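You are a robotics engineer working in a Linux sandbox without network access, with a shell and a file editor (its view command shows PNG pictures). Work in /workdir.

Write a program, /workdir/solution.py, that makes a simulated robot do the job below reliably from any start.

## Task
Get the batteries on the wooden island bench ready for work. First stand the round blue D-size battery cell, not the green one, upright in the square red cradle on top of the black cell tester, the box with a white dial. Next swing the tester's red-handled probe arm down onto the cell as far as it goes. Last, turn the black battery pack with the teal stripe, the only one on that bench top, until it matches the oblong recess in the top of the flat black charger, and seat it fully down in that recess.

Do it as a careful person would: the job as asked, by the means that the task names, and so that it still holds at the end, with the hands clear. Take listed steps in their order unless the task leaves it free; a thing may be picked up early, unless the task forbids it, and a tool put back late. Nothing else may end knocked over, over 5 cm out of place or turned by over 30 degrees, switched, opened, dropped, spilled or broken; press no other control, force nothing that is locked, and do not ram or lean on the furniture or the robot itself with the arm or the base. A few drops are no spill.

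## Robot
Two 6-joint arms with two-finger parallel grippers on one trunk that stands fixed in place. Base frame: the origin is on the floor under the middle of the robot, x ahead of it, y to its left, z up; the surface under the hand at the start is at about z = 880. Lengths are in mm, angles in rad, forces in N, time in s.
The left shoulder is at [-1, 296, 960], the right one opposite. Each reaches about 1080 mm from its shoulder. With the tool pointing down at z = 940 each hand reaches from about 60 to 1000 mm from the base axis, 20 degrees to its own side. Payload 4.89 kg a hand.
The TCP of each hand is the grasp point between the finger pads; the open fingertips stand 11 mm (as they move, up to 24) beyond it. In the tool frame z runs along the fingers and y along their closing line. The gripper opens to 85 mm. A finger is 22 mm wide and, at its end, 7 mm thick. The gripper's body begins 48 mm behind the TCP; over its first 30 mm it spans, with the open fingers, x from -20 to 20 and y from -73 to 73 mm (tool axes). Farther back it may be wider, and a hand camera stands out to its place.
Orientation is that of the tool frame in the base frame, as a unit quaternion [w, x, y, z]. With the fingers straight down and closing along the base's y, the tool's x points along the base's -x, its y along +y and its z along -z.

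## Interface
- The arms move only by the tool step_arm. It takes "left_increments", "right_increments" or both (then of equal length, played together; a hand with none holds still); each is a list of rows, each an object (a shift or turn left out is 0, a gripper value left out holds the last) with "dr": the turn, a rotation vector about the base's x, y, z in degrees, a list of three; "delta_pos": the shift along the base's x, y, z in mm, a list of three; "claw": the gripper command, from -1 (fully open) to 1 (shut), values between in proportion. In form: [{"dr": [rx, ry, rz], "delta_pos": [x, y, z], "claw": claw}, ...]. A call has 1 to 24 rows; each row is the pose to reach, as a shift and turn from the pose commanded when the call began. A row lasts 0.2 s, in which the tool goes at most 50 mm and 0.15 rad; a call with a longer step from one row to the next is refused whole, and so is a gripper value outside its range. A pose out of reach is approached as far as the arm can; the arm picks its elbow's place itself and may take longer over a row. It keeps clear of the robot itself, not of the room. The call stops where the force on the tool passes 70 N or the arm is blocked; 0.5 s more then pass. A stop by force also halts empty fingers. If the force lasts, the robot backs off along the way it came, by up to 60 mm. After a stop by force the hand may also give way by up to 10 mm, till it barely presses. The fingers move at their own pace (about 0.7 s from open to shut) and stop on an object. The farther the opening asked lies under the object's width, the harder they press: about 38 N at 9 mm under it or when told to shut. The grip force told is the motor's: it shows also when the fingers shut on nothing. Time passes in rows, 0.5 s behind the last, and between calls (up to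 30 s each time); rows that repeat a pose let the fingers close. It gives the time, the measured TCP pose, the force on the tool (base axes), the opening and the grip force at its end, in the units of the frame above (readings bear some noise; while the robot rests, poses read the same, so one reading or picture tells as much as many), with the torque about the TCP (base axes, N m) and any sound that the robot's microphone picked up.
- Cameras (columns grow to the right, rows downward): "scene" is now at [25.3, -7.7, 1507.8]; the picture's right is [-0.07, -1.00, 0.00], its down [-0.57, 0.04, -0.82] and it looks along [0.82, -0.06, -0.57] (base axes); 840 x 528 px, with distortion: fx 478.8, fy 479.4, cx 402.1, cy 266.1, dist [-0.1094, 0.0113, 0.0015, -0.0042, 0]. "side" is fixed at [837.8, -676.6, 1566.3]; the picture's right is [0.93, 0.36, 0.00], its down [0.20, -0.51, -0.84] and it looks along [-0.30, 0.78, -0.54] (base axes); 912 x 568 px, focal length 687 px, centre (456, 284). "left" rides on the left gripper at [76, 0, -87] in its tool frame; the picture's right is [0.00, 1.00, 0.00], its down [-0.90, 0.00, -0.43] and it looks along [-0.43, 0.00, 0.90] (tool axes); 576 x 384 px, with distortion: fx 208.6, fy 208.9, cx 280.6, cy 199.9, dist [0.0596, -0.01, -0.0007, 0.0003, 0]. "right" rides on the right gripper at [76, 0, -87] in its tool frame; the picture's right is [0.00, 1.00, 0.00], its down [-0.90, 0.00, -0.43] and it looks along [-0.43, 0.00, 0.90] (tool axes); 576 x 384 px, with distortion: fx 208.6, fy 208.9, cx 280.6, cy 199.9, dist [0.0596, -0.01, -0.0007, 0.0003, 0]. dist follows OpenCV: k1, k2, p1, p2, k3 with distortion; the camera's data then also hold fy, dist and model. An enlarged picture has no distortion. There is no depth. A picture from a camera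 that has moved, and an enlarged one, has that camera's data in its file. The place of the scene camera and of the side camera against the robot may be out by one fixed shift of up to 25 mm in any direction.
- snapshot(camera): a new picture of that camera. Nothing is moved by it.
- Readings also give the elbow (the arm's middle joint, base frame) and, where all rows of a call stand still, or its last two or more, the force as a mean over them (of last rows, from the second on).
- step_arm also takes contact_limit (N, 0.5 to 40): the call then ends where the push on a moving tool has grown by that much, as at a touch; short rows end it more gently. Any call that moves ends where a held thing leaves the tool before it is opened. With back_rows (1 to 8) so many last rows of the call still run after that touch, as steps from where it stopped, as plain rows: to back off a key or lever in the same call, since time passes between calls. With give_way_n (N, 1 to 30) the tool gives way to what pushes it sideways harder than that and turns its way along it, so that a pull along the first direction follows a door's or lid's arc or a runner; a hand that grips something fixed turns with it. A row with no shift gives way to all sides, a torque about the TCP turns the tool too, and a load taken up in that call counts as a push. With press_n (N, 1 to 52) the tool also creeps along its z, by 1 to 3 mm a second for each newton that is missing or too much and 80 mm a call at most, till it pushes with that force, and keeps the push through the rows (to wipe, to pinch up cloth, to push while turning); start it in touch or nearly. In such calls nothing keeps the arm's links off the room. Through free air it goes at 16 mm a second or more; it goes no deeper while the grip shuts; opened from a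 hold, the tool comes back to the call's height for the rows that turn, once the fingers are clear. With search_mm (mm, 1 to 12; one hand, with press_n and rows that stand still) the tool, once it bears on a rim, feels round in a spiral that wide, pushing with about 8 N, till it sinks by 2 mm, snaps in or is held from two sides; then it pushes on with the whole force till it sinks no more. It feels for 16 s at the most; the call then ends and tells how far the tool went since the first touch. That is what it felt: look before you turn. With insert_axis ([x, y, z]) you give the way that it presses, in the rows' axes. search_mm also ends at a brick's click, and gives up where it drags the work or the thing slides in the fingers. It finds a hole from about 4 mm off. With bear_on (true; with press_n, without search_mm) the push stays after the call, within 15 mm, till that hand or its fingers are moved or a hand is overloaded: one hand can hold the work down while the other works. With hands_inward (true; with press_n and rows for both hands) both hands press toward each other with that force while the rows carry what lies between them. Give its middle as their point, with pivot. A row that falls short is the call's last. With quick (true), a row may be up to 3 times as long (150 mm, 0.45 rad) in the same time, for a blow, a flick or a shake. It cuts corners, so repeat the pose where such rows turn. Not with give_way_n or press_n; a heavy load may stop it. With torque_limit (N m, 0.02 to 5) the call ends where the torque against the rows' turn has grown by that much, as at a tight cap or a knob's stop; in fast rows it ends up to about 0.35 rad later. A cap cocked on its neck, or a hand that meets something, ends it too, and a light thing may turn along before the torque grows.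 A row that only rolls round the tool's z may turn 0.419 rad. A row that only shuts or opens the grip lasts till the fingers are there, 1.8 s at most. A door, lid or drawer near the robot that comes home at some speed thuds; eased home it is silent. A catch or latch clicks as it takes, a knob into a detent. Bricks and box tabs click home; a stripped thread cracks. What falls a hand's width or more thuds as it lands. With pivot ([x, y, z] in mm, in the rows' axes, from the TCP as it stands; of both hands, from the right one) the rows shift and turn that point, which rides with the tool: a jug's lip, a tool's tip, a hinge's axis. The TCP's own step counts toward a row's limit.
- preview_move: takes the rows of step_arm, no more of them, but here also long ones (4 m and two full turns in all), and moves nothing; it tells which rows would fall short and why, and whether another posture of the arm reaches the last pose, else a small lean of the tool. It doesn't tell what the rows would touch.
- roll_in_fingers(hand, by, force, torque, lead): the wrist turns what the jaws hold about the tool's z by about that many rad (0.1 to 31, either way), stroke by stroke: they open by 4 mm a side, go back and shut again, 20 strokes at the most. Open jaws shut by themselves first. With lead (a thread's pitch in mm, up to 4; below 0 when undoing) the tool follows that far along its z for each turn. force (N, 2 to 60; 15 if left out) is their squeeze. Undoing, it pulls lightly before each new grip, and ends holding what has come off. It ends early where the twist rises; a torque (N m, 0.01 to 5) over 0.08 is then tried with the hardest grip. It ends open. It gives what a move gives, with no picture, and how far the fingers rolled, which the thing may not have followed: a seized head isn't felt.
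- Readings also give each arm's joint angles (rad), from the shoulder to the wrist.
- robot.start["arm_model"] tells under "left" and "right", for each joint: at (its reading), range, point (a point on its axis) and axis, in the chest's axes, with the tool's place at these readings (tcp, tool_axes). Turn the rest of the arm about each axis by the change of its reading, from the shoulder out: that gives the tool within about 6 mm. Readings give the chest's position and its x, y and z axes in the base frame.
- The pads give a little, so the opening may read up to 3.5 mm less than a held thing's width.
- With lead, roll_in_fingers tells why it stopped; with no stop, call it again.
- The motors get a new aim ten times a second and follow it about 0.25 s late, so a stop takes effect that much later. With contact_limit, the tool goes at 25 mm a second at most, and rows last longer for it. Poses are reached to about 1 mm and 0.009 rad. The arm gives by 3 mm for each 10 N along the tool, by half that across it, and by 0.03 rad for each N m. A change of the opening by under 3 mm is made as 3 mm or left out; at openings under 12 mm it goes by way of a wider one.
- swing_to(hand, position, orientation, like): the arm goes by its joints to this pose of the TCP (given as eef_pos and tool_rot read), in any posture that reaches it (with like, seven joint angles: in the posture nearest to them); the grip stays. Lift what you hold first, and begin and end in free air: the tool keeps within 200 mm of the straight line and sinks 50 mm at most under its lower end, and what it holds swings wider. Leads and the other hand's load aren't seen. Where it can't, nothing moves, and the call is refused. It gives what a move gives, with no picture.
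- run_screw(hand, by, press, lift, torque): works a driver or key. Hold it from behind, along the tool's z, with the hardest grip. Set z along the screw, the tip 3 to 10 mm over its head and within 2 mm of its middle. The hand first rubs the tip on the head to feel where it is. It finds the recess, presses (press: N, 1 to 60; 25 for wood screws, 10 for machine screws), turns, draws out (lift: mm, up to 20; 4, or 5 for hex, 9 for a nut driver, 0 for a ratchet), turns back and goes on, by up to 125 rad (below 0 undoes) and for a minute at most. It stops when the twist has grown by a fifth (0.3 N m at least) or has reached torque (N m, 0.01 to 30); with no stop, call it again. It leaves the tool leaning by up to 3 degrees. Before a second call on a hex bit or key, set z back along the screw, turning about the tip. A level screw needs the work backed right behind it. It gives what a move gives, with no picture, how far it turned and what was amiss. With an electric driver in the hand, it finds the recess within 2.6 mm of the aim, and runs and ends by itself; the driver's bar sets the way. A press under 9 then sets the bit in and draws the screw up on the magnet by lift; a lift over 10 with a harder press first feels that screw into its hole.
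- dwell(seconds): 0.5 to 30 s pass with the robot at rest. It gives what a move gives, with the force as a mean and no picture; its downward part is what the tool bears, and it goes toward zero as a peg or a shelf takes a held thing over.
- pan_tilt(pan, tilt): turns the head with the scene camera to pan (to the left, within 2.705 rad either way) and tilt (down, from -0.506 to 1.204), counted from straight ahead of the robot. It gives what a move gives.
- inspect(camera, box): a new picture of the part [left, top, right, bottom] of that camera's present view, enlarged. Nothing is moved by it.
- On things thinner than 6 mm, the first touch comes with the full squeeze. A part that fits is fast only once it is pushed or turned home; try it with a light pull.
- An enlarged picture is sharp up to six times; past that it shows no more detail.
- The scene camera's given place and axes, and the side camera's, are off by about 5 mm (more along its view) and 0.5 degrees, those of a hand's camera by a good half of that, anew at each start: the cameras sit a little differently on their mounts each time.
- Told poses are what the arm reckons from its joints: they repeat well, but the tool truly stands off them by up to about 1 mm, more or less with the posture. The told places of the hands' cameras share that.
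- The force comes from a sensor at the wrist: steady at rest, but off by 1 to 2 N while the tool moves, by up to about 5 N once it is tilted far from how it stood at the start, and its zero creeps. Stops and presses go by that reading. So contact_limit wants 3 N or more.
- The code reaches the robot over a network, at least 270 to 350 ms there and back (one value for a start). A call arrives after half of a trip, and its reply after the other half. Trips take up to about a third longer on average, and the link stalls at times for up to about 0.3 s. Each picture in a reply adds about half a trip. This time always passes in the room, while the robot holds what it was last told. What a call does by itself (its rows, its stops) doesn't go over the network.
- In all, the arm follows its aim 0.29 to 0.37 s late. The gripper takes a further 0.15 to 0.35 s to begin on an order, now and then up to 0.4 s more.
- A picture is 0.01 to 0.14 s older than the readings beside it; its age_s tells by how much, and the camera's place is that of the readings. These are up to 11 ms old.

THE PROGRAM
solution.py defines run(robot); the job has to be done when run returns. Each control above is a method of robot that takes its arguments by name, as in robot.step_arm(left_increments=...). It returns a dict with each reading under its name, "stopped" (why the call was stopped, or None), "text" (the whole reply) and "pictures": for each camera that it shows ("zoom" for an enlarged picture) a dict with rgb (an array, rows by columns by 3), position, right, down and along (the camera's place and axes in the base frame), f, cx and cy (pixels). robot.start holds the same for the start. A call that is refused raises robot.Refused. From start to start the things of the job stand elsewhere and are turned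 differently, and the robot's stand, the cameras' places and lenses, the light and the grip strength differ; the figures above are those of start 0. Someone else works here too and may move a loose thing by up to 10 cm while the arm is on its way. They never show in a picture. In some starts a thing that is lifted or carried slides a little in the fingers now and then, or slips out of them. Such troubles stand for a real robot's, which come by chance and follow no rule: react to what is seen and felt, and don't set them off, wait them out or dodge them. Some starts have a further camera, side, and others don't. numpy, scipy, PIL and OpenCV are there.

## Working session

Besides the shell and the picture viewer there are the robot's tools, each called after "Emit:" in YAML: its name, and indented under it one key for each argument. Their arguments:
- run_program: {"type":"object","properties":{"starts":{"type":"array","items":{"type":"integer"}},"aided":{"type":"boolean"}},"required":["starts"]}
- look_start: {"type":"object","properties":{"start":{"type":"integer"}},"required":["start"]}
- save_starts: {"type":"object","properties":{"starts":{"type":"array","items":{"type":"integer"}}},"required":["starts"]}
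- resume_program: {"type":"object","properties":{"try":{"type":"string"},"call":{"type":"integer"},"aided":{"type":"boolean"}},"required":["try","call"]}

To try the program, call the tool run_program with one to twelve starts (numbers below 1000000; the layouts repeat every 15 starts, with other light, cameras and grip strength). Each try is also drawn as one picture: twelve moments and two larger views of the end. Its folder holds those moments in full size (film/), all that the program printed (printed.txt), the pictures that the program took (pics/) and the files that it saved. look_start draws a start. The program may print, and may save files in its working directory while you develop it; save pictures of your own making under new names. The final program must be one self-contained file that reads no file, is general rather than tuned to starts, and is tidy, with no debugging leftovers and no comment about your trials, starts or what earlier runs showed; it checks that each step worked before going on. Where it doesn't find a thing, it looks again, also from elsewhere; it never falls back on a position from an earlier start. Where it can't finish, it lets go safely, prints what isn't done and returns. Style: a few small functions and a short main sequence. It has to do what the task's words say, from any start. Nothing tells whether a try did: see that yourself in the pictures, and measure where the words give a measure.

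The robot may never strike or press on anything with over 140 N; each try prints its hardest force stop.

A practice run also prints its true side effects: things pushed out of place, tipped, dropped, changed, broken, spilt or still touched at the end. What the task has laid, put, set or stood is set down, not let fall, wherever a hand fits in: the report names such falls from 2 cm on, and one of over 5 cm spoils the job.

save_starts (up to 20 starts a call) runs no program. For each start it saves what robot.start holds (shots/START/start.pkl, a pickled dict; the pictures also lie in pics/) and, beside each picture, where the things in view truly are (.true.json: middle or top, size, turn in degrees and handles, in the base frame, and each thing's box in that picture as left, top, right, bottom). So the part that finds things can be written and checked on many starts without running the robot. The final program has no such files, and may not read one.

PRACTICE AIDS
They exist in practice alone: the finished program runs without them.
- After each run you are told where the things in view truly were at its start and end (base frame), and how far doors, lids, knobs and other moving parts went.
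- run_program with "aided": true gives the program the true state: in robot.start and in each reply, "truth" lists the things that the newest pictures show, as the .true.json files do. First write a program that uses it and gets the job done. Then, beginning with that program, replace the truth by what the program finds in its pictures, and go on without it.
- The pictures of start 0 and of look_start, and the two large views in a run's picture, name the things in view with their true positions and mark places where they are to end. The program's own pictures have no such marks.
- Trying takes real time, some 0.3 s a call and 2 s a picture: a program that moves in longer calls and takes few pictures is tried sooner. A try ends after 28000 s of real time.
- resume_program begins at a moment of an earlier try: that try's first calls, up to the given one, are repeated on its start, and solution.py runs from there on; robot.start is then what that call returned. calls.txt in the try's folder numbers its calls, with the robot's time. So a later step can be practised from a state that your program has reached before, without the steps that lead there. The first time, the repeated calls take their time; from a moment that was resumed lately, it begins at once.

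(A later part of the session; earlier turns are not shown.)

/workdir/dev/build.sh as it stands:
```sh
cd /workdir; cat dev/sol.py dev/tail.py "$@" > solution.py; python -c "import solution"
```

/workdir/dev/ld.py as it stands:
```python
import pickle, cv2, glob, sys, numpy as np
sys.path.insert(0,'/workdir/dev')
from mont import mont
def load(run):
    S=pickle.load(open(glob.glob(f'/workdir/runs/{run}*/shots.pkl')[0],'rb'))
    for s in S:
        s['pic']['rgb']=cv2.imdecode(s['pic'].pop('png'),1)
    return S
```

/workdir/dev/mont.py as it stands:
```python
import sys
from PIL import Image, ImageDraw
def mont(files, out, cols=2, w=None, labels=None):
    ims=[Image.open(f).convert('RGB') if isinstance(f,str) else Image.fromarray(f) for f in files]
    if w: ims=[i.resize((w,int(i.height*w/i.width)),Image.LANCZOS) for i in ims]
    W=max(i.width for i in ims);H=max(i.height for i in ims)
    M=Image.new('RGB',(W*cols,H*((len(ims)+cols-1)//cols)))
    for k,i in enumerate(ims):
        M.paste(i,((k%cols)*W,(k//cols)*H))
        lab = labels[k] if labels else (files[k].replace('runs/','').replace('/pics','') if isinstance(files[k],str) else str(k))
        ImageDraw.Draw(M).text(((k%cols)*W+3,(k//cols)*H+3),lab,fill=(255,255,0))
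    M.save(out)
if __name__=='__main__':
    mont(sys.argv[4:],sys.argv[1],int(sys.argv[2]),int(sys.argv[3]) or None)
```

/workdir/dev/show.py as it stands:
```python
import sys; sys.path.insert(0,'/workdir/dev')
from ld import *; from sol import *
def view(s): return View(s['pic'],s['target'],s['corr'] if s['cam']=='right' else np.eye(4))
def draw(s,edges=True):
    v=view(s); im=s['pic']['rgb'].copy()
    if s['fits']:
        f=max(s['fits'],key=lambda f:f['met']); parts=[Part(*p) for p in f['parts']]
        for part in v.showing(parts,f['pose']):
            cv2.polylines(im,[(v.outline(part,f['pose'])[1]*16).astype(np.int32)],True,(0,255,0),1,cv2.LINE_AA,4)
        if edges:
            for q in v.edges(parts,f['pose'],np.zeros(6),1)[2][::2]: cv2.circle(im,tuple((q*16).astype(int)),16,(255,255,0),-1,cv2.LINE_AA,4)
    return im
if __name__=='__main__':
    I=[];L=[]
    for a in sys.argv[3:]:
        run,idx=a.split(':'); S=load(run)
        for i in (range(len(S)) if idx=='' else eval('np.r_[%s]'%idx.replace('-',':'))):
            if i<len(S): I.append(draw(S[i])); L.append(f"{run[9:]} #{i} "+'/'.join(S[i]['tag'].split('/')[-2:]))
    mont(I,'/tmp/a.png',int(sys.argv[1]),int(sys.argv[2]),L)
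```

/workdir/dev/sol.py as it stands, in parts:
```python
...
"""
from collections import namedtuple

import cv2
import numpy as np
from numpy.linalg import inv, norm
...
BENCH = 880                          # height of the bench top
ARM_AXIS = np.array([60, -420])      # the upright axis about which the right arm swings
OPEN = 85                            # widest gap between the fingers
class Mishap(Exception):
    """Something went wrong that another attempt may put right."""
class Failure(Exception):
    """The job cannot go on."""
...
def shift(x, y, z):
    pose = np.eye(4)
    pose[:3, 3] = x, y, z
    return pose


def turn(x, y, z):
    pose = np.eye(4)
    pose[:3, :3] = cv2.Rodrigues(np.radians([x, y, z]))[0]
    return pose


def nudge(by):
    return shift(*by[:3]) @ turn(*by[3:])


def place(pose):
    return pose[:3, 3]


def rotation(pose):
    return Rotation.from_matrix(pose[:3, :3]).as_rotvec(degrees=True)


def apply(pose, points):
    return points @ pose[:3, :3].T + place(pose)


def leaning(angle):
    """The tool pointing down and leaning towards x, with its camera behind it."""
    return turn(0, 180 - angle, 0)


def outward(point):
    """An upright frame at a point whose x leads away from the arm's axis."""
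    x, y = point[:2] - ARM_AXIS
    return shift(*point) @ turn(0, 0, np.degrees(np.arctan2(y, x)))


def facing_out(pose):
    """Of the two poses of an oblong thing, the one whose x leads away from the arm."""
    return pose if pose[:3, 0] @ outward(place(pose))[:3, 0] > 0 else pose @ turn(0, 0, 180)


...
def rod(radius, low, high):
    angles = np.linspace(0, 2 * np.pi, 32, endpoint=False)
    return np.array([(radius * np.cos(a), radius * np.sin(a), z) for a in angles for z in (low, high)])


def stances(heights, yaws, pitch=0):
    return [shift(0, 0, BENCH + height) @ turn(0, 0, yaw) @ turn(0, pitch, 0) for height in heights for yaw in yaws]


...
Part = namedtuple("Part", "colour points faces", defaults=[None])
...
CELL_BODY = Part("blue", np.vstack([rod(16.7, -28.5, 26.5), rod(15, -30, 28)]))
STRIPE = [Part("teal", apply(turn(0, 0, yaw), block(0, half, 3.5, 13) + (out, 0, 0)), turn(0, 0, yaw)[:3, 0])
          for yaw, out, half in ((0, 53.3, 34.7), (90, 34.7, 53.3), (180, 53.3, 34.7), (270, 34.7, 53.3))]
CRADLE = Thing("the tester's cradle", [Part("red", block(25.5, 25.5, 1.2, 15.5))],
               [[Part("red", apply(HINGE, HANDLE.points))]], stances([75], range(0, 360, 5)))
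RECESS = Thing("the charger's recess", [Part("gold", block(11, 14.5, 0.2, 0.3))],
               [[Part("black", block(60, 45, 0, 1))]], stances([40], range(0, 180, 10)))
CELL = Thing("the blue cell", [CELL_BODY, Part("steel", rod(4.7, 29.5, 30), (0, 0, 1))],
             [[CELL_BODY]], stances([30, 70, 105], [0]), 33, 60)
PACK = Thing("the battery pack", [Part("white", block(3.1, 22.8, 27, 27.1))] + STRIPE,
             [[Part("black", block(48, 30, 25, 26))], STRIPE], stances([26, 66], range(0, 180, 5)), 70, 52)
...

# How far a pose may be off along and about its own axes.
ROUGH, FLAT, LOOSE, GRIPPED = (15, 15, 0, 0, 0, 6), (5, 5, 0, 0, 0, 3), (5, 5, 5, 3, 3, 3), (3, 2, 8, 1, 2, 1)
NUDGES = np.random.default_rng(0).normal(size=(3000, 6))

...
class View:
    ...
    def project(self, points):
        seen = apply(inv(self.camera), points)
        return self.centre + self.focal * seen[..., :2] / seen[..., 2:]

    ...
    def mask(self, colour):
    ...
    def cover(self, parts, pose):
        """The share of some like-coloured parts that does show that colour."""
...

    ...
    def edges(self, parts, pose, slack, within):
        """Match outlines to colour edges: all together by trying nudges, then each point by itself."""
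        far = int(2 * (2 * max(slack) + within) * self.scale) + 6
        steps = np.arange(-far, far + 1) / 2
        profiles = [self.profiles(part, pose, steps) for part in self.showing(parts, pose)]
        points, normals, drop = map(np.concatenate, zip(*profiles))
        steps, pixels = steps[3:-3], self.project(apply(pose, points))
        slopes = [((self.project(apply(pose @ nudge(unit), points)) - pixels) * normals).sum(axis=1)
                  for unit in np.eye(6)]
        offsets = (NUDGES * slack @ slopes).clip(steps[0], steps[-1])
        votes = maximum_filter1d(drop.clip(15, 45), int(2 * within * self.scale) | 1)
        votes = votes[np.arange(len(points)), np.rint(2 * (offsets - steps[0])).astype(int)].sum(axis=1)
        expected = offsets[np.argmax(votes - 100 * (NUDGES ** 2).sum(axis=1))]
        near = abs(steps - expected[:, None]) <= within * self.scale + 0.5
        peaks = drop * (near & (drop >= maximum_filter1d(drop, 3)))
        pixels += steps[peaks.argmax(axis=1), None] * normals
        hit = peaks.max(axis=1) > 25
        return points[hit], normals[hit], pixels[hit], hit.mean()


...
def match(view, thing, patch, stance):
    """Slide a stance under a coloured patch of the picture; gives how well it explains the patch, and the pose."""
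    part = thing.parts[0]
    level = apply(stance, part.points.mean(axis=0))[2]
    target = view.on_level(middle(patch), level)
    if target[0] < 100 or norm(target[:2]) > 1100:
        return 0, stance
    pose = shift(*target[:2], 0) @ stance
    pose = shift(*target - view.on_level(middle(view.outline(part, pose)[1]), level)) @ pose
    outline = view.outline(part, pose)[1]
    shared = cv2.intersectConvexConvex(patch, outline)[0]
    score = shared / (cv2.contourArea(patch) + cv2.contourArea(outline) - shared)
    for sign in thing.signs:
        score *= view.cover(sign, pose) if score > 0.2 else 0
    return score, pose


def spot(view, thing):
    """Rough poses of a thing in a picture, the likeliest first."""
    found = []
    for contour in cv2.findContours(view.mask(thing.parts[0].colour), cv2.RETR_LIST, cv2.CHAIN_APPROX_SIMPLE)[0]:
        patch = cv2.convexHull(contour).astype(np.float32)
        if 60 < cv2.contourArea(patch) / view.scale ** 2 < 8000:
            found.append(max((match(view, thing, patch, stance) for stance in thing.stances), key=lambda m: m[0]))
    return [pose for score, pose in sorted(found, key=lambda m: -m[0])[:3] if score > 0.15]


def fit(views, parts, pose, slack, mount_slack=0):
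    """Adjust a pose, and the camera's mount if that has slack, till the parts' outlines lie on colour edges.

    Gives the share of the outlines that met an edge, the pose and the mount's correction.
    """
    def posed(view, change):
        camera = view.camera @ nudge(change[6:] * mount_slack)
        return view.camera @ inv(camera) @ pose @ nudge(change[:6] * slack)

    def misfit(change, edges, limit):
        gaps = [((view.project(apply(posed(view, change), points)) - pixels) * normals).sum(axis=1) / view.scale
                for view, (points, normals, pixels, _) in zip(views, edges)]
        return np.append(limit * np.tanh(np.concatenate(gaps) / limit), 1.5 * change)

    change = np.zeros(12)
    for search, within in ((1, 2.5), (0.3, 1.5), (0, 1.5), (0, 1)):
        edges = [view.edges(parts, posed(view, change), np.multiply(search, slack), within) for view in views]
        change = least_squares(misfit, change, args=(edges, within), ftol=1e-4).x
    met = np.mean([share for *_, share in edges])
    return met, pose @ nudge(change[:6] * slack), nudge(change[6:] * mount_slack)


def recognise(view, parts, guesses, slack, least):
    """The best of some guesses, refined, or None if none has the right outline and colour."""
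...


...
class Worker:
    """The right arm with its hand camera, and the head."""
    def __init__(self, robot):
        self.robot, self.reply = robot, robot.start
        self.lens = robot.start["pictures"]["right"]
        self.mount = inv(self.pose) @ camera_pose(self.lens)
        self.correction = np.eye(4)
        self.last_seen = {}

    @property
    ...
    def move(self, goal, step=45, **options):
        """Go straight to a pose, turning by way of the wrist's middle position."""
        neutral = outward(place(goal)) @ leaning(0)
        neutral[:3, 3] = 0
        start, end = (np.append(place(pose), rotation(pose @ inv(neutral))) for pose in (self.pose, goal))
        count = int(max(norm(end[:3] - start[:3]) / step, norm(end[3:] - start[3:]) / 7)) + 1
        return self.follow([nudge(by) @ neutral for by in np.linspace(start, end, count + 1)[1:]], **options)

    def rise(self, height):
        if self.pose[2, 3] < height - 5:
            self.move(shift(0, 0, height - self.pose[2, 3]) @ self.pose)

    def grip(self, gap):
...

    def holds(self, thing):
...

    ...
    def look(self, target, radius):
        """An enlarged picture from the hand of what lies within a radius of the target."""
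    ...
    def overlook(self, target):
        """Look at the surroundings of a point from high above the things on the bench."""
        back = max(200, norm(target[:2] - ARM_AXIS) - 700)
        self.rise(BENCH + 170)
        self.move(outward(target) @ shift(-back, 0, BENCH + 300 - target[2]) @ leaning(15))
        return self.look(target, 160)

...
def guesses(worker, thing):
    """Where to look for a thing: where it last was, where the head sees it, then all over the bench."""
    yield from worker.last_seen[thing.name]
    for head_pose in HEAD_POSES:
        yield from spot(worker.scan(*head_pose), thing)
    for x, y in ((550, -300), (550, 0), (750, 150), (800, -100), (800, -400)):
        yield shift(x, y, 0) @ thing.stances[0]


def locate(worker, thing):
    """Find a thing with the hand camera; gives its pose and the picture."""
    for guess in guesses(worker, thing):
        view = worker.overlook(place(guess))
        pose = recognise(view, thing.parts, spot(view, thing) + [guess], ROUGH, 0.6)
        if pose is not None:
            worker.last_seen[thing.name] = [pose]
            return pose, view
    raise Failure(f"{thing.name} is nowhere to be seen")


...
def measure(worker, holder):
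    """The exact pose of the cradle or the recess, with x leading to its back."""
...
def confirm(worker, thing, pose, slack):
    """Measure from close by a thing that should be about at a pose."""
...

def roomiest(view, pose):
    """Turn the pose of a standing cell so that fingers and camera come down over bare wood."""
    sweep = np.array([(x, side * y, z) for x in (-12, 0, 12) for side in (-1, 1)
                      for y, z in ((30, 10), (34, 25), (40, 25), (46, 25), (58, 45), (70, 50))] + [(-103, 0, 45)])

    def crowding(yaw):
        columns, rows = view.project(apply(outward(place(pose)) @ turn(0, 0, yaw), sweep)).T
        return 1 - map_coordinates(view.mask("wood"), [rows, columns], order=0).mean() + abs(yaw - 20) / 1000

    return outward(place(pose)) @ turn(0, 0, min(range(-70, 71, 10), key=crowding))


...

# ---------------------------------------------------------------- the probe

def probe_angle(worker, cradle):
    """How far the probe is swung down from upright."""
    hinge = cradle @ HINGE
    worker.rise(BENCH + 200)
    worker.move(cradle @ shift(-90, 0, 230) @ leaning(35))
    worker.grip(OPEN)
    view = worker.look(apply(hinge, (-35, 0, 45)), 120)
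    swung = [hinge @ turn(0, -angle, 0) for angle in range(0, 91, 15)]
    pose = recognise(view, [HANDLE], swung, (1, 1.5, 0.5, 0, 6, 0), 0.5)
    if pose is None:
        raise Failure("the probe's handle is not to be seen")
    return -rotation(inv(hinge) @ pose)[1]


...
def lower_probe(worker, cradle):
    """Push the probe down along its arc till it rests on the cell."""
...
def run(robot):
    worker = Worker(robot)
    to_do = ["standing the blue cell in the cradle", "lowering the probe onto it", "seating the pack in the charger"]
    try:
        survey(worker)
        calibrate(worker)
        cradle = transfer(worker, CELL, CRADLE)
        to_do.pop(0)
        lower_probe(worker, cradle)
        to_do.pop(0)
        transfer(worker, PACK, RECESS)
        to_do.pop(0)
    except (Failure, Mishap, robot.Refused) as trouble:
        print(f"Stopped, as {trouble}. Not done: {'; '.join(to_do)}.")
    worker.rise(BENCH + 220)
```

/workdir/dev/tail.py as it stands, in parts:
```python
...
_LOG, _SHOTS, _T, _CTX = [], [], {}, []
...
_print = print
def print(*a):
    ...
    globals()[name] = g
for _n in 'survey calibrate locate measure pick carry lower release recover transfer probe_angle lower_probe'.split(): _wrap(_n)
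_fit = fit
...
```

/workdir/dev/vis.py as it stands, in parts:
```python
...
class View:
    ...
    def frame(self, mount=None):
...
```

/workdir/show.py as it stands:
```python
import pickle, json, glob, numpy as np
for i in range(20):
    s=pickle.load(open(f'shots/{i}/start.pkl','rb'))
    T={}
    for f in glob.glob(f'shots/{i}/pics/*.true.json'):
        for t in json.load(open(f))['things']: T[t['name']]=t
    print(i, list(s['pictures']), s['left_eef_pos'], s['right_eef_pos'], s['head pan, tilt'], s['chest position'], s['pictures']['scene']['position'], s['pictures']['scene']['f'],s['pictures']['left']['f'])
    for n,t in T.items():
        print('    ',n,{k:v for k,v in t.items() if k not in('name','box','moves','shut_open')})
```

View /tmp/a.png

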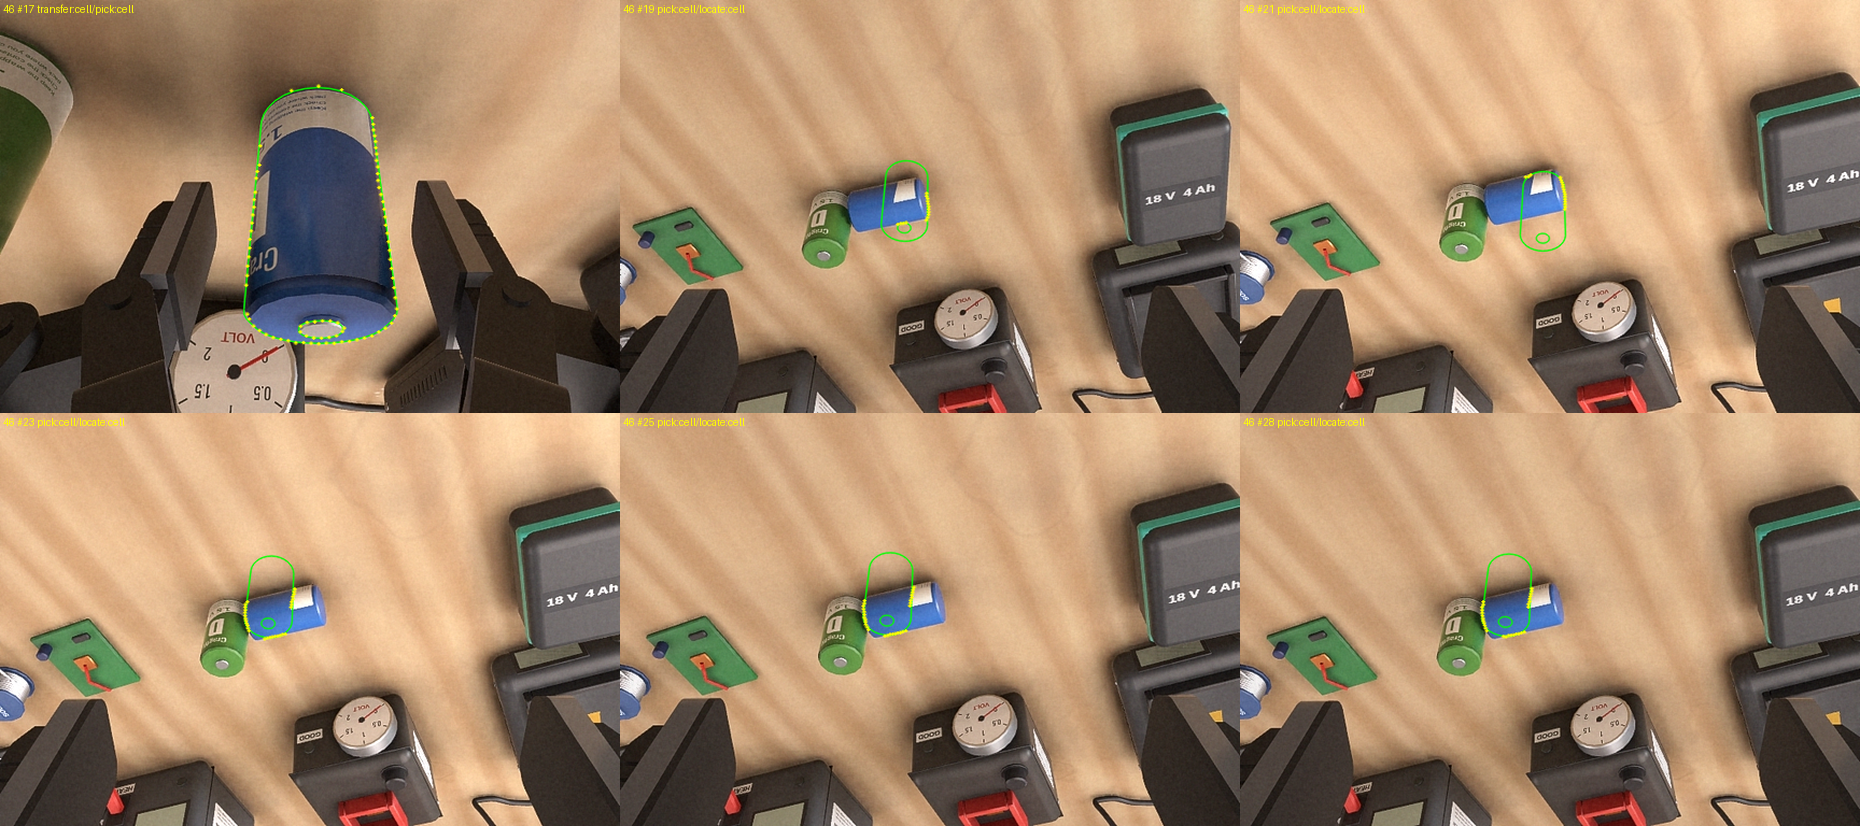

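```bash
cd /workdir && cat > /tmp/x1.py <<'EOF'

def _run(robot):
    w = Worker(robot)
    w.correction = nudge([-0.9,0.7,2.6,-0.14,-0.06,0.04])
    w.reply = robot.dwell(seconds=1)
    c = np.array([680,-172,897.])
    w.look(c, 100)
    _print(_T.get('blue d cell'))
    c = np.array(_T['blue d cell']['centre'], float)
    for yaw, lean, d in ((-49,35,110),(-49,10,110),(41,0,110),(131,30,120)):
        w.rise(1050)
        w.move(shift(*c) @ turn(0,0,yaw) @ leaning(lean) @ shift(0,0,-d))
        w.look(c, 55)
    _print(_T.get('blue d cell'))
EOF
sh dev/build.sh /tmp/x1.py
```

```text
(no output)
```

Emit:
resume_program:
  try: "006_start46"
  call: 61
  aided: true

```text
start 46: the program ran to its end; ended at 116 s after 14 calls; force stops 0; side effects: test cell was dropped, not set down; cell tester probe was not taken as far as it goes; picture: runs/010_start46/film.png
truly, at the start (base frame, mm): blue d cell middle [637.0, -228.0, 910.0], turned 40.0 degrees; cell tester cradle top [824.0, -25.0, 955.0], turned -45.0 degrees; cell tester probe middle [853.0, 4.0, 1100.0], turned to 0.0 degrees (shut 0.0, open 90.0); battery pack middle [554.0, 2.0, 906.0], turned 131.0 degrees; charger dock top [677.0, 111.0, 920.0], turned -45.0 degrees
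truly, at the end (base frame, mm): blue d cell middle [680.0, -172.0, 897.0], turned 40.0 degrees; cell tester cradle top [824.0, -25.0, 955.0], turned -45.0 degrees; cell tester probe middle [853.0, 4.0, 1100.0], turned to 0.0 degrees (shut 0.0, open 90.0); battery pack middle [554.0, 2.0, 906.0], turned 131.0 degrees; charger dock top [677.0, 111.0, 920.0], turned -45.0 degrees; green d cell middle [711.0, -208.0, 910.0], turned -45.0 degrees; trailer lamp board middle [810.0, -307.0, 889.0], turned -45.0 degrees; cell test button middle [764.0, -35.0, 962.0], slid to -0.0 (shut 0.0, open 5.0); cell tester middle [812.0, -37.0, 952.0], turned -45.0 degrees; reel of solder wire middle [857.0, -379.0, 894.0], turned -140.0 degrees; soldering station switch middle [964.0, -246.0, 919.0], turned to -0.0 degrees (shut 0.0, open 50.0); soldering station middle [994.0, -166.0, 927.0], turned -45.0 degrees; batteries drawer middle [586.0, -209.0, 741.0], slid to 0.0 (shut 0.0, open 336.0); soldering iron middle [1008.0, -321.0, 920.0], turned -45.0 degrees; pack charger middle [682.0, 117.0, 906.0], turned -45.0 degrees; pack charger cord middle [835.0, 180.0, 919.0]
truly, parts that move: cell tester probe turns from 0 (shut) to 90 (open) degrees: 0 at the start, 0 to 0 on the way, 0 at the end; cell test button slides from 0 (shut) to 5 (open) mm: -0 at the start, -0 to -0 on the way, -0 at the end; batteries drawer slides from 0 (shut) to 336 (open) mm: 0 at the start, 0 to 0 on the way, 0 at the end; soldering station switch turns from 0 (shut) to 50 (open) degrees: -0 at the start, -0 to -0 on the way, -0 at the end
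{'name': 'blue d cell', 'centre': [680.0, -172.0, 897.0], 'size': [33.0, 33.0, 60.0], 'yaw': 40.0, 'tilt': 90, 'foot_top_z': [876.0, 917.0]}
{'name': 'blue d cell', 'centre': [680.0, -172.0, 897.0], 'size': [33.0, 33.0, 60.0], 'yaw': 40.0, 'tilt': 90, 'foot_top_z': [876.0, 917.0]}
```

```bash
cd /workdir && python dev/show.py 3 640 010_start46:
```

```text
(no output)
```

View /tmp/a.png

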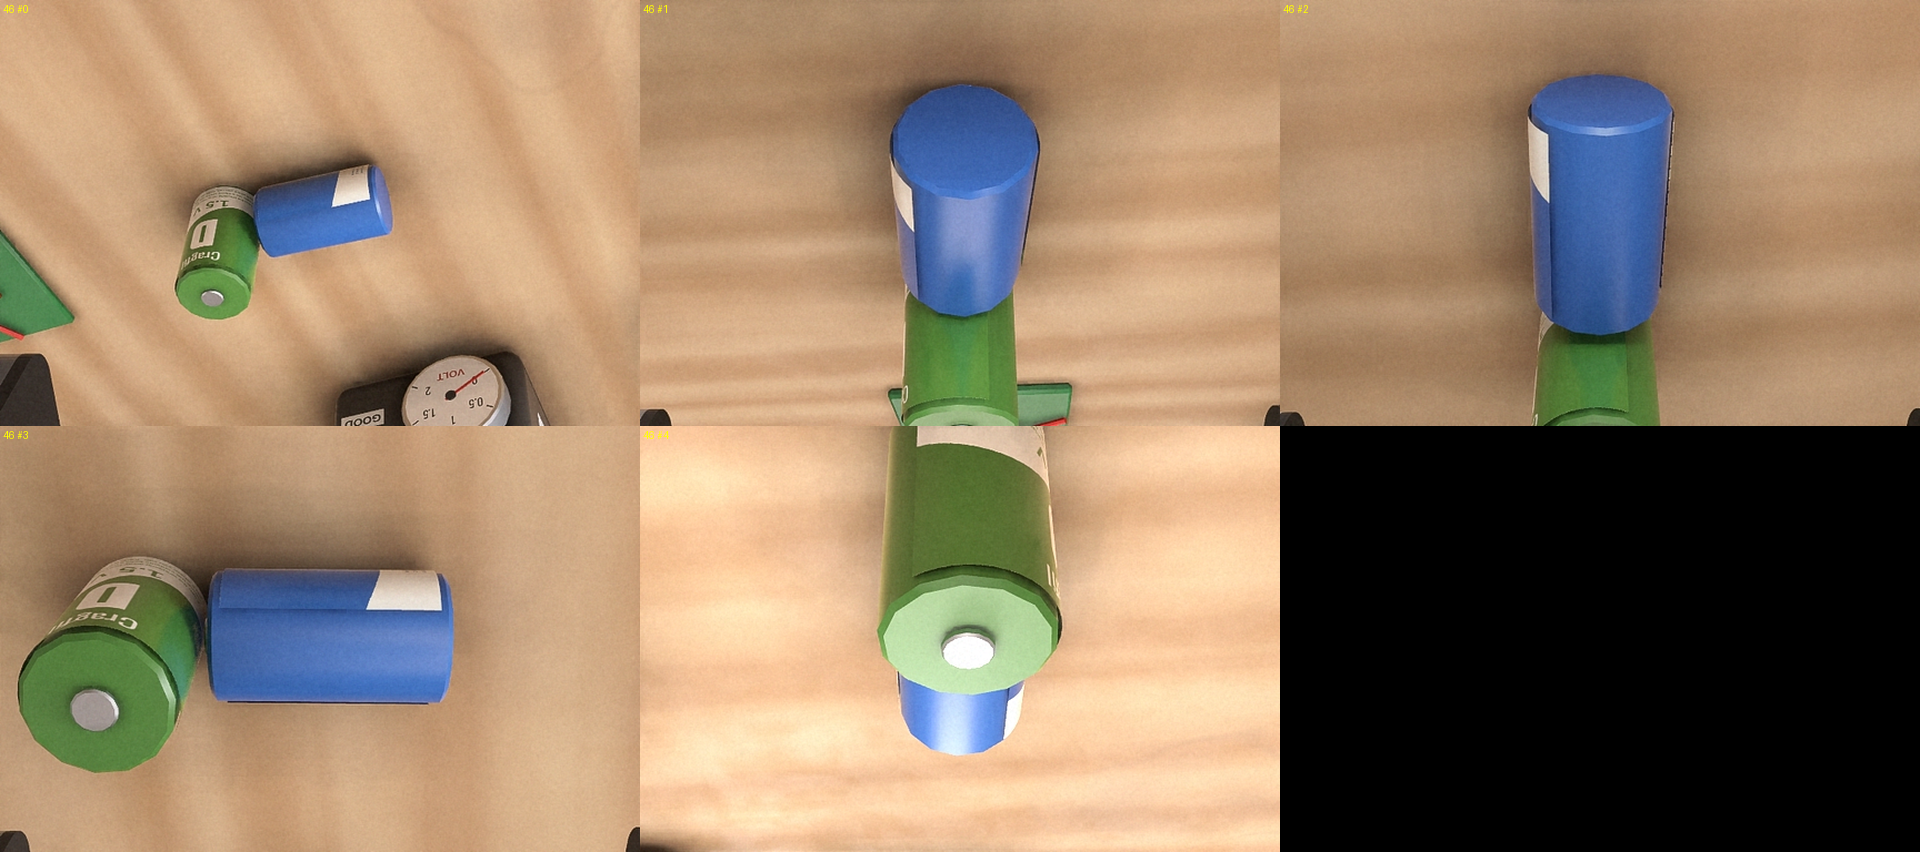

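```bash
cd /workdir && ls shots | head -30; python - <<'EOF'
import sys; sys.path.insert(0,'dev')
from mont import mont
import cv2, glob
I=[];L=[]
for k in range(15):
    f=glob.glob(f'shots/{k}/pics/*scene.png')[0]
    I.append(cv2.imread(f)[40:480,80:760,::-1]); L.append(str(k))
mont(I,'/tmp/a.png',4,500,L)
EOF
```

```text
0
1
10
11
12
13
14
15
16
17
18
19
2
3
4
5
6
7
8
9
```

View /tmp/a.png

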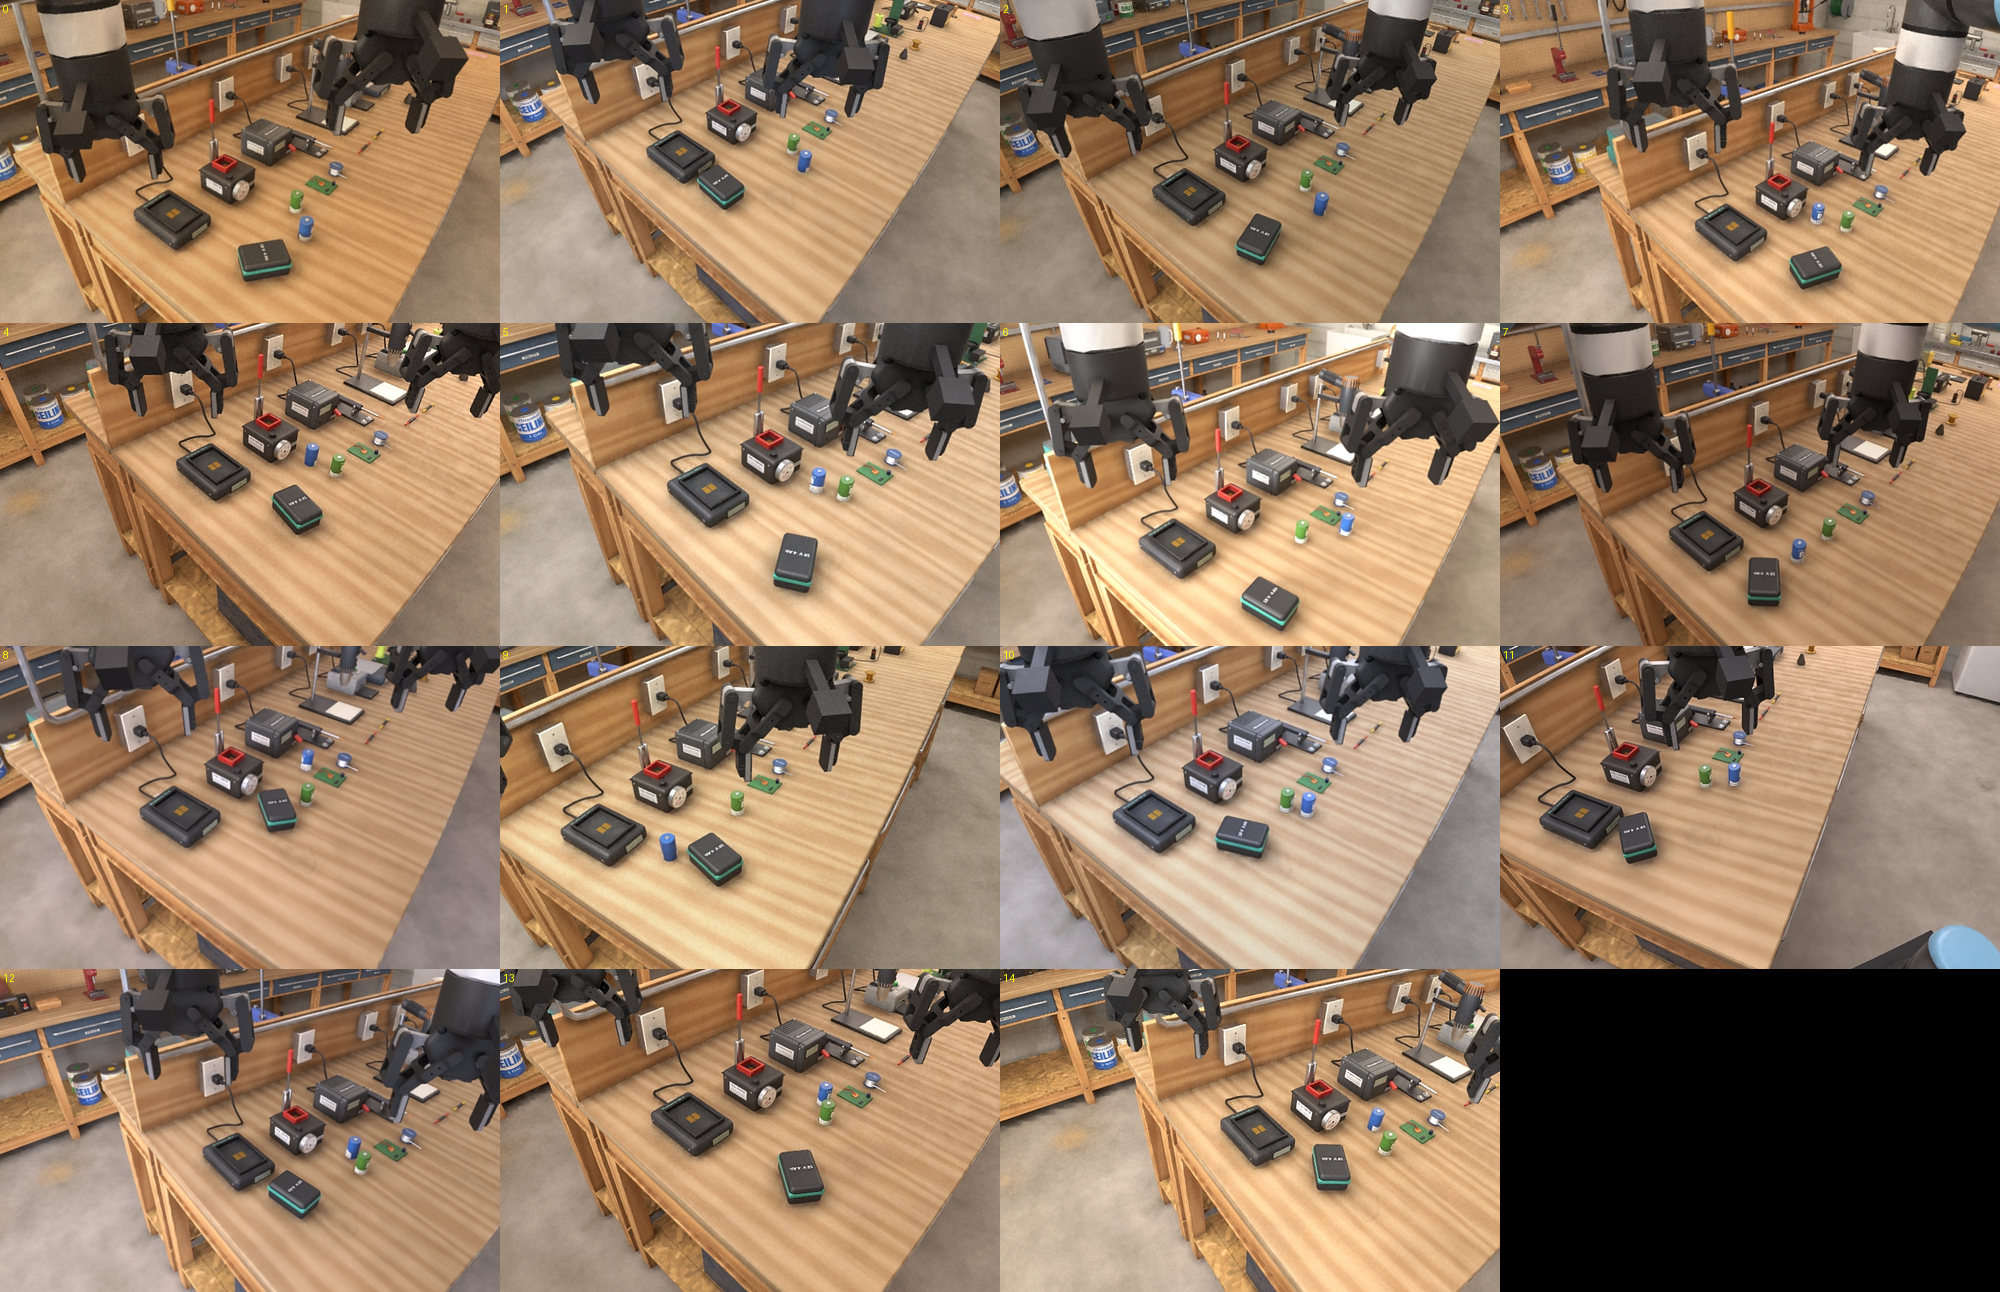

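```bash
cd /workdir && cp dev/sol.py dev/sol_v1.py && python - <<'EOF'
s=open('dev/sol.py').read()
def rep(a,b,n=1):
    global s
    assert s.count(a)==n,(a,s.count(a))
    s=s.replace(a,b)
rep('''from collections import namedtuple
''','''from collections import namedtuple
from contextlib import suppress
from itertools import cycle
''')
rep('''def nudge(by):
    return shift(*by[:3]) @ turn(*by[3:])


def place(pose):
    return pose[:3, 3]
''','''def place(pose):
    return pose[:3, 3]


def nudge(by, pose=np.eye(4)):
    """A pose shifted along the base axes and turned on the spot about them."""
    return shift(*place(pose) + by[:3]) @ turn(*by[3:]) @ shift(*-place(pose)) @ pose


def at_height(height, pose):
    return shift(0, 0, height - pose[2, 3]) @ pose
''')
rep('''    """Of the two poses of an oblong thing, the one whose x leads away from the arm."""
    return pose if pose[:3, 0] @ outward(place(pose))[:3, 0] > 0 else pose @ turn(0, 0, 180)
''','''    """Of the two poses of an oblong thing, the one whose length (x, or z if it is toppled) leads away from the arm."""
    away = (pose[:3, 0] + pose[:3, 2]) @ outward(place(pose))[:3, 0] > 0
    return pose if away else pose @ (turn(180, 0, 0) if toppled(pose) else turn(0, 0, 180))


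def toppled(pose):
    return pose[2, 2] < 0.7
''')
rep('''    return [shift(0, 0, BENCH + height) @ turn(0, 0, yaw) @ turn(0, pitch, 0) for height in heights for yaw in yaws]
''','''    """For each height over the bench, the poses that a thing may have there."""
    return [[shift(0, 0, BENCH + height) @ turn(0, 0, yaw) @ turn(0, pitch, 0) for yaw in yaws] for height in heights]
''')
rep('''STRIPE = [''','''CELL_FOOT = Part("blue", rod(4, -30, -29))
STRIPE = [''')
rep('''stances([30, 70, 105], [0]), 33, 60)''','''stances([30, 70, 105], [0]) + stances([16.5, 60, 100], range(0, 180, 10), 90), 33, 60)''')
rep('''# How far a pose may be off along and about its own axes.
ROUGH, FLAT, LOOSE, GRIPPED = (15, 15, 0, 0, 0, 6), (5, 5, 0, 0, 0, 3), (5, 5, 5, 3, 3, 3), (3, 2, 8, 1, 2, 1)
''','''# How far a pose may be off along and about the base axes.
ROUGH, ASKEW, FLAT = (15, 15, 0, 0, 0, 6), (10, 10, 8, 9, 9, 6), (5, 5, 0, 0, 0, 3)
LOOSE, GRIPPED = (5, 5, 5, 3, 3, 3), (2.5, 2.5, 8, 1.5, 1.5, 1)
''')
rep('''apply(pose @ nudge(unit), points)''','''apply(nudge(unit, pose), points)''')
rep('''    if target[0] < 100 or norm(target[:2]) > 1100:
''','''    if target[0] < 200 or target[1] > 400 or not 330 < norm(target[:2] - ARM_AXIS) < 1050:
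''')
rep('''            found.append(max((match(view, thing, patch, stance) for stance in thing.stances), key=lambda m: m[0]))
    return [pose for score, pose in sorted(found, key=lambda m: -m[0])[:3] if score > 0.15]
''','''            found += [max((match(view, thing, patch, stance) for stance in level), key=lambda m: m[0])
                      for level in thing.stances]
    return [pose for score, pose in sorted(found, key=lambda m: -m[0])[:5] if score > 0.15]
''')
rep('''inv(camera) @ pose @ nudge(change[:6] * slack)''','''inv(camera) @ nudge(change[:6] * slack, pose)''')
rep('''    return met, pose @ nudge(change[:6] * slack), nudge''','''    return met, nudge(change[:6] * slack, pose), nudge''')
rep('''        self.last_seen = {}
''','''        self.bearings = cycle((0, 15, -15))
        self.last_seen, self.taken_at = {}, None
''')
rep('''[nudge(by) @ neutral for by in''','''[nudge(by, neutral) for by in''')
rep('''            self.move(shift(0, 0, height - self.pose[2, 3]) @ self.pose)''','''            self.move(at_height(height, self.pose))''')
rep('''        """Look at the surroundings of a point from high above the things on the bench."""
        back = max(200, norm(target[:2] - ARM_AXIS) - 700)
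        self.rise(BENCH + 170)
        self.move(outward(target) @ shift(-back, 0, BENCH + 300 - target[2]) @ leaning(15))
''','''        """Look at the surroundings of a point from high above the bench, each time from another side."""
        reach = norm(target[:2] - ARM_AXIS)
        side = outward(target) @ turn(0, 0, next(self.bearings))
        self.rise(BENCH + 170)
        self.move(at_height(BENCH + 300, side @ shift(np.clip(reach - 200, 380, 700) - reach, 0, 0) @ leaning(15)))
''')
rep('''        yield shift(x, y, 0) @ thing.stances[0]''','''        yield shift(x, y, 0) @ thing.stances[0][0]''')
rep('''        view = worker.overlook(place(guess))
        pose = recognise(view, thing.parts, spot(view, thing) + [guess], ROUGH, 0.6)
        if pose is not None:
            worker.last_seen[thing.name] = [pose]
            return pose, view
''','''        with suppress(Mishap):
            view = worker.overlook(place(guess))
            rough = spot(view, thing) + [guess]
            for slack in (ROUGH, ASKEW) if thing in (CELL, PACK) else (ROUGH,):
                pose = recognise(view, thing.parts, rough, slack, 0.6)
                if pose is not None:
                    worker.last_seen[thing.name] = [pose]
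                    return pose, view
''')
a=s.index('def roomiest'); b=s.index('# ---------------------------------------------------------------- the probe')
s=s[:a]+'''def crowding(view, points, pose):
    """The share of some points behind which the picture shows anything but bare wood."""
    columns, rows = view.project(apply(pose, points)).T
    return 1 - map_coordinates(view.mask("wood"), [rows, columns], order=0).mean()


def roomiest(view, pose, cradle):
    """Turn the pose of a standing cell so that fingers and camera come down where there is room."""
    sweep = np.array([(x, side * y, z) for x in (-12, 0, 12) for side in (-1, 1)
                      for y, z in ((30, 10), (34, 25), (40, 25), (46, 25), (58, 45), (70, 50))] + [(-103, 0, 45)])
    pose = pose @ turn(0, 0, rotation(inv(pose) @ cradle)[2])
    yaws = range(-90, 51, 10) if pose[2, 3] < BENCH + 90 else [0]
    return pose @ turn(0, 0, min(yaws, key=lambda yaw: crowding(view, sweep, pose @ turn(0, 0, yaw)) + abs(yaw) / 1000))


def bare_spot(worker, cradle):
    """A place for a lying cell in front of the tester, with room for the leaning hand."""
    spots = [at_height(BENCH + CELL.width / 2, outward(apply(cradle, (-ahead, aside, 0))))
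             for ahead in (340, 310, 370, 280) for aside in (0, -50, 50, -100, 100)]
    room = np.mgrid[-50:111:10, -70:71:10, 0:1].reshape(3, -1).T
    view = worker.overlook(place(spots[0]))
    return min(spots, key=lambda pose: crowding(view, room, pose))


def lay_out(worker, pose, cradle):
    """Lay a toppled cell on bare wood, its cap leading away from the arm; gives its new pose."""
    goal = bare_spot(worker, cradle) @ turn(0, 90, 0)
    held = pick(worker, CELL, facing_out(pose), shift(-10, 0, -5) @ leaning(90))
    held = carry(worker, CELL, held, [at_height(max(pose[2, 3], BENCH + 60) + 35, way)
                                      for way in (worker.pose @ held, goal)])
    pose = worker.pose @ held
    if worker.look(place(pose), 50).cover([CELL_FOOT], pose) < 0.6:
        goal = goal @ turn(-150, 0, 0)
        held = carry(worker, CELL, held, [at_height(pose[2, 3], goal)])
    if not set_down(worker, CELL, held, goal):
        raise Mishap("the cell could not be laid down")
    return facing_out(goal)


def take(worker, thing, holder):
    """Find a thing and grasp it in a way that suits its holder; gives its pose in the tool's frame."""
    pose, view = locate(worker, thing)
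    if thing is PACK:
        return pick(worker, PACK, facing_out(pose), shift(0, 0, 11) @ leaning(15))
    if toppled(pose):
        return pick(worker, CELL, lay_out(worker, pose, holder), shift(-11, 0, 17) @ leaning(55))
    return pick(worker, CELL, roomiest(view, pose, holder), shift(0, 0, 13) @ leaning(22))


def pick(worker, thing, pose, grasp):
    """Grasp a thing once it keeps still; gives its pose in the tool's frame."""
    worker.move(shift(0, 0, 120) @ pose @ grasp)
    worker.grip(min(thing.width + 23, OPEN))
    for _ in range(4):
        worker.move(shift(0, 0, 55) @ pose @ grasp)
        before, pose = pose, confirm(worker, thing, pose, LOOSE)
        if norm(place(pose) - place(before)) < 3:
            break
    else:
        raise Mishap(f"{thing.name} does not keep still")
    if worker.move(pose @ grasp, contact_limit=6):
        raise Mishap(f"the fingers met something beside {thing.name}")
    before, pose = pose, confirm(worker, thing, pose, LOOSE)
    if norm(place(pose) - place(before)) > 4:
        raise Mishap(f"{thing.name} was moved")
    worker.grip(0)
    worker.taken_at = worker.pose
    return in_hand(worker, thing, inv(worker.pose) @ pose)


def in_hand(worker, thing, held):
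    """Check the grip and see how the thing sits in it now."""
    if not worker.holds(thing):
        raise Mishap(f"{thing.name} is not in the fingers")
    return inv(worker.pose) @ confirm(worker, thing, worker.pose @ held, GRIPPED)


def route(origin, seat):
    """Poses that take a thing up, round the front of its holder and over its seat."""
    ahead, aside, _ = apply(inv(seat), place(origin))
    front = [seat @ shift(-min(160, abs(aside) / 2 + 40), 0, 0)] if np.hypot(ahead, aside) > 80 else []
    return [at_height(max(seat[2, 3], origin[2, 3]) + 40, pose) for pose in [origin] + front + [seat]]


def carry(worker, thing, held, poses):
    for pose in poses:
        worker.move(pose @ inv(held), step=25)
        held = in_hand(worker, thing, held)
    return held


def seated(pose, seat):
    *aside, above = place(pose) - place(seat)
    return norm(aside) < 7 and abs(above) < 4 and pose[:3, 2] @ seat[:3, 2] > np.cos(np.radians(5))


def set_down(worker, thing, held, seat):
    """Lower a held thing till it touches, and let go if it is all the way in its seat; tells whether it was."""
    for _ in range(2):
        worker.move(shift(0, 0, 30) @ seat @ inv(held))
        touched = worker.move(shift(0, 0, -10) @ seat @ inv(held), contact_limit=12 if thing is PACK else 6)
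        held = in_hand(worker, thing, held)
        if touched and seated(worker.pose @ held, seat):
            release(worker, thing)
            if not seated(confirm(worker, thing, seat, GRIPPED), seat):
                raise Mishap(f"{thing.name} did not stay as it was set down")
            return True
        held = carry(worker, thing, held, [shift(0, 0, 30) @ worker.pose @ held])
    return False


def release(worker, thing):
    """Open the fingers and draw them back."""
    worker.grip(np.clip(worker.reply["right_finger_gap"], min(thing.width + 17, OPEN), OPEN))
    worker.move(worker.pose @ shift(0, 0, -np.clip(BENCH + 200 - worker.pose[2, 3], 0, 70)))
    worker.grip(OPEN)


def recover(worker, thing):
    """Get the hand empty and clear, putting back first whatever it still holds."""
    with suppress(Mishap):
        if worker.holds(thing):
            worker.rise(BENCH + 170)
            worker.move(at_height(BENCH + 170, worker.taken_at), step=25)
            worker.move(shift(0, 0, 25) @ worker.taken_at, step=25)
            worker.move(shift(0, 0, -10) @ worker.taken_at, contact_limit=6)
    worker.last_seen[thing.name].insert(0, shift(*place(worker.pose)[:2], 0) @ thing.stances[0][0])
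    with suppress(Mishap):
        release(worker, thing)


def transfer(worker, thing, holder):
    """Bring a thing into its holder, starting over after a slip or a miss; gives the holder's pose."""
    floor = measure(worker, holder)
    for _ in range(10):
        seat = floor @ shift(0, 0, thing.height / 2)
        try:
            held = take(worker, thing, floor)
            held = carry(worker, thing, held, route(worker.pose @ held, seat))
            if set_down(worker, thing, held, seat):
                return floor
            recover(worker, thing)
            floor = measure(worker, holder)
        except Mishap as mishap:
            print(f"Starting over: {mishap}")
            recover(worker, thing)
    raise Failure(f"{thing.name} would not go into {holder.name}")


'''+s[b:]
rep('''(1, 1.5, 0.5, 0, 6, 0), 0.5)''','''(1.2, 1.2, 0.5, 5, 5, 0), 0.5)''')
rep('''    worker.rise(BENCH + 220)''','''    with suppress(Mishap):
        worker.rise(BENCH + 220)''')
rep('''if thing in (CELL, PACK) else''','''if thing.width else''')
open('dev/sol.py','w').write(s)
t=open('dev/tail.py').read()
t=t.replace("'survey calibrate locate measure pick carry lower release recover transfer probe_angle lower_probe'","'survey calibrate locate measure pick carry set_down lay_out release recover transfer probe_angle lower_probe'")
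open('dev/tail.py','w').write(t)
EOF
cat > /tmp/x1.py <<'EOF'

def _run(robot):
    w = Worker(robot)
    w.correction = nudge([-0.9,0.7,2.6,-0.14,-0.06,0.04])
    w.last_seen = {CRADLE.name:[shift(824,-25,955) @ turn(0,0,45)], CELL.name:[shift(655,-144,910)], RECESS.name: [], PACK.name: []}
    cradle = transfer(w, CELL, CRADLE)
    lower_probe(w, cradle)
    w.rise(BENCH+220)
EOF
sh dev/build.sh /tmp/x1.py
```

```text
(no output)
```

Emit:
resume_program:
  try: "006_start46"
  call: 61
  aided: true

```text
start 46: the program ran to its end; ended at 266 s after 115 calls; force stops 0; side effects: none; picture: runs/011_start46/film.png
truly, at the start (base frame, mm): blue d cell middle [637.0, -228.0, 910.0], turned 40.0 degrees; cell tester cradle top [824.0, -25.0, 955.0], turned -45.0 degrees; cell tester probe middle [853.0, 4.0, 1100.0], turned to 0.0 degrees (shut 0.0, open 90.0); battery pack middle [554.0, 2.0, 906.0], turned 131.0 degrees; charger dock top [677.0, 111.0, 920.0], turned -45.0 degrees
truly, at the end (base frame, mm): blue d cell middle [825.0, -24.0, 985.0], turned 120.0 degrees; cell tester cradle top [824.0, -25.0, 955.0], turned -45.0 degrees; cell tester probe middle [795.0, -54.0, 1019.0], turned to 89.2 degrees (shut 0.0, open 90.0); battery pack middle [554.0, 2.0, 906.0], turned 131.0 degrees; charger dock top [677.0, 111.0, 920.0], turned -45.0 degrees; cell test button middle [764.0, -35.0, 962.0], slid to -0.0 (shut 0.0, open 5.0); cell tester middle [812.0, -37.0, 952.0], turned -45.0 degrees; green d cell middle [711.0, -208.0, 910.0], turned -45.0 degrees; soldering station middle [994.0, -166.0, 927.0], turned -45.0 degrees; pack charger middle [682.0, 117.0, 906.0], turned -45.0 degrees; soldering station switch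 middle [964.0, -246.0, 919.0], turned to -0.0 degrees (shut 0.0, open 50.0); trailer lamp board middle [810.0, -307.0, 889.0], turned -45.0 degrees; pack charger plug middle [902.0, 209.0, 1010.0], turned -45.0 degrees; pack charger cord middle [835.0, 180.0, 919.0]; reel of solder wire middle [857.0, -379.0, 894.0], turned -140.0 degrees; soldering iron middle [1008.0, -321.0, 920.0], turned -45.0 degrees
truly, parts that move: cell tester probe turns from 0 (shut) to 90 (open) degrees: 0 at the start, 0 to 89.4 on the way, 89.2 at the end; cell test button slides from 0 (shut) to 5 (open) mm: -0 at the start, -0 to -0 on the way, -0 at the end; soldering station switch turns from 0 (shut) to 50 (open) degrees: -0 at the start, -0 to -0 on the way, -0 at the end; batteries drawer slides from 0 (shut) to 336 (open) mm: 0 at the start, 0 to 0 on the way, 0 at the end
122 Starting over: stopped in row 4 (right hand): the held thing left the tool; the commanded pose is now the measured one
175 Starting over: stopped in row 5 (right hand): the held thing left the tool; the commanded pose is now the measured one
```

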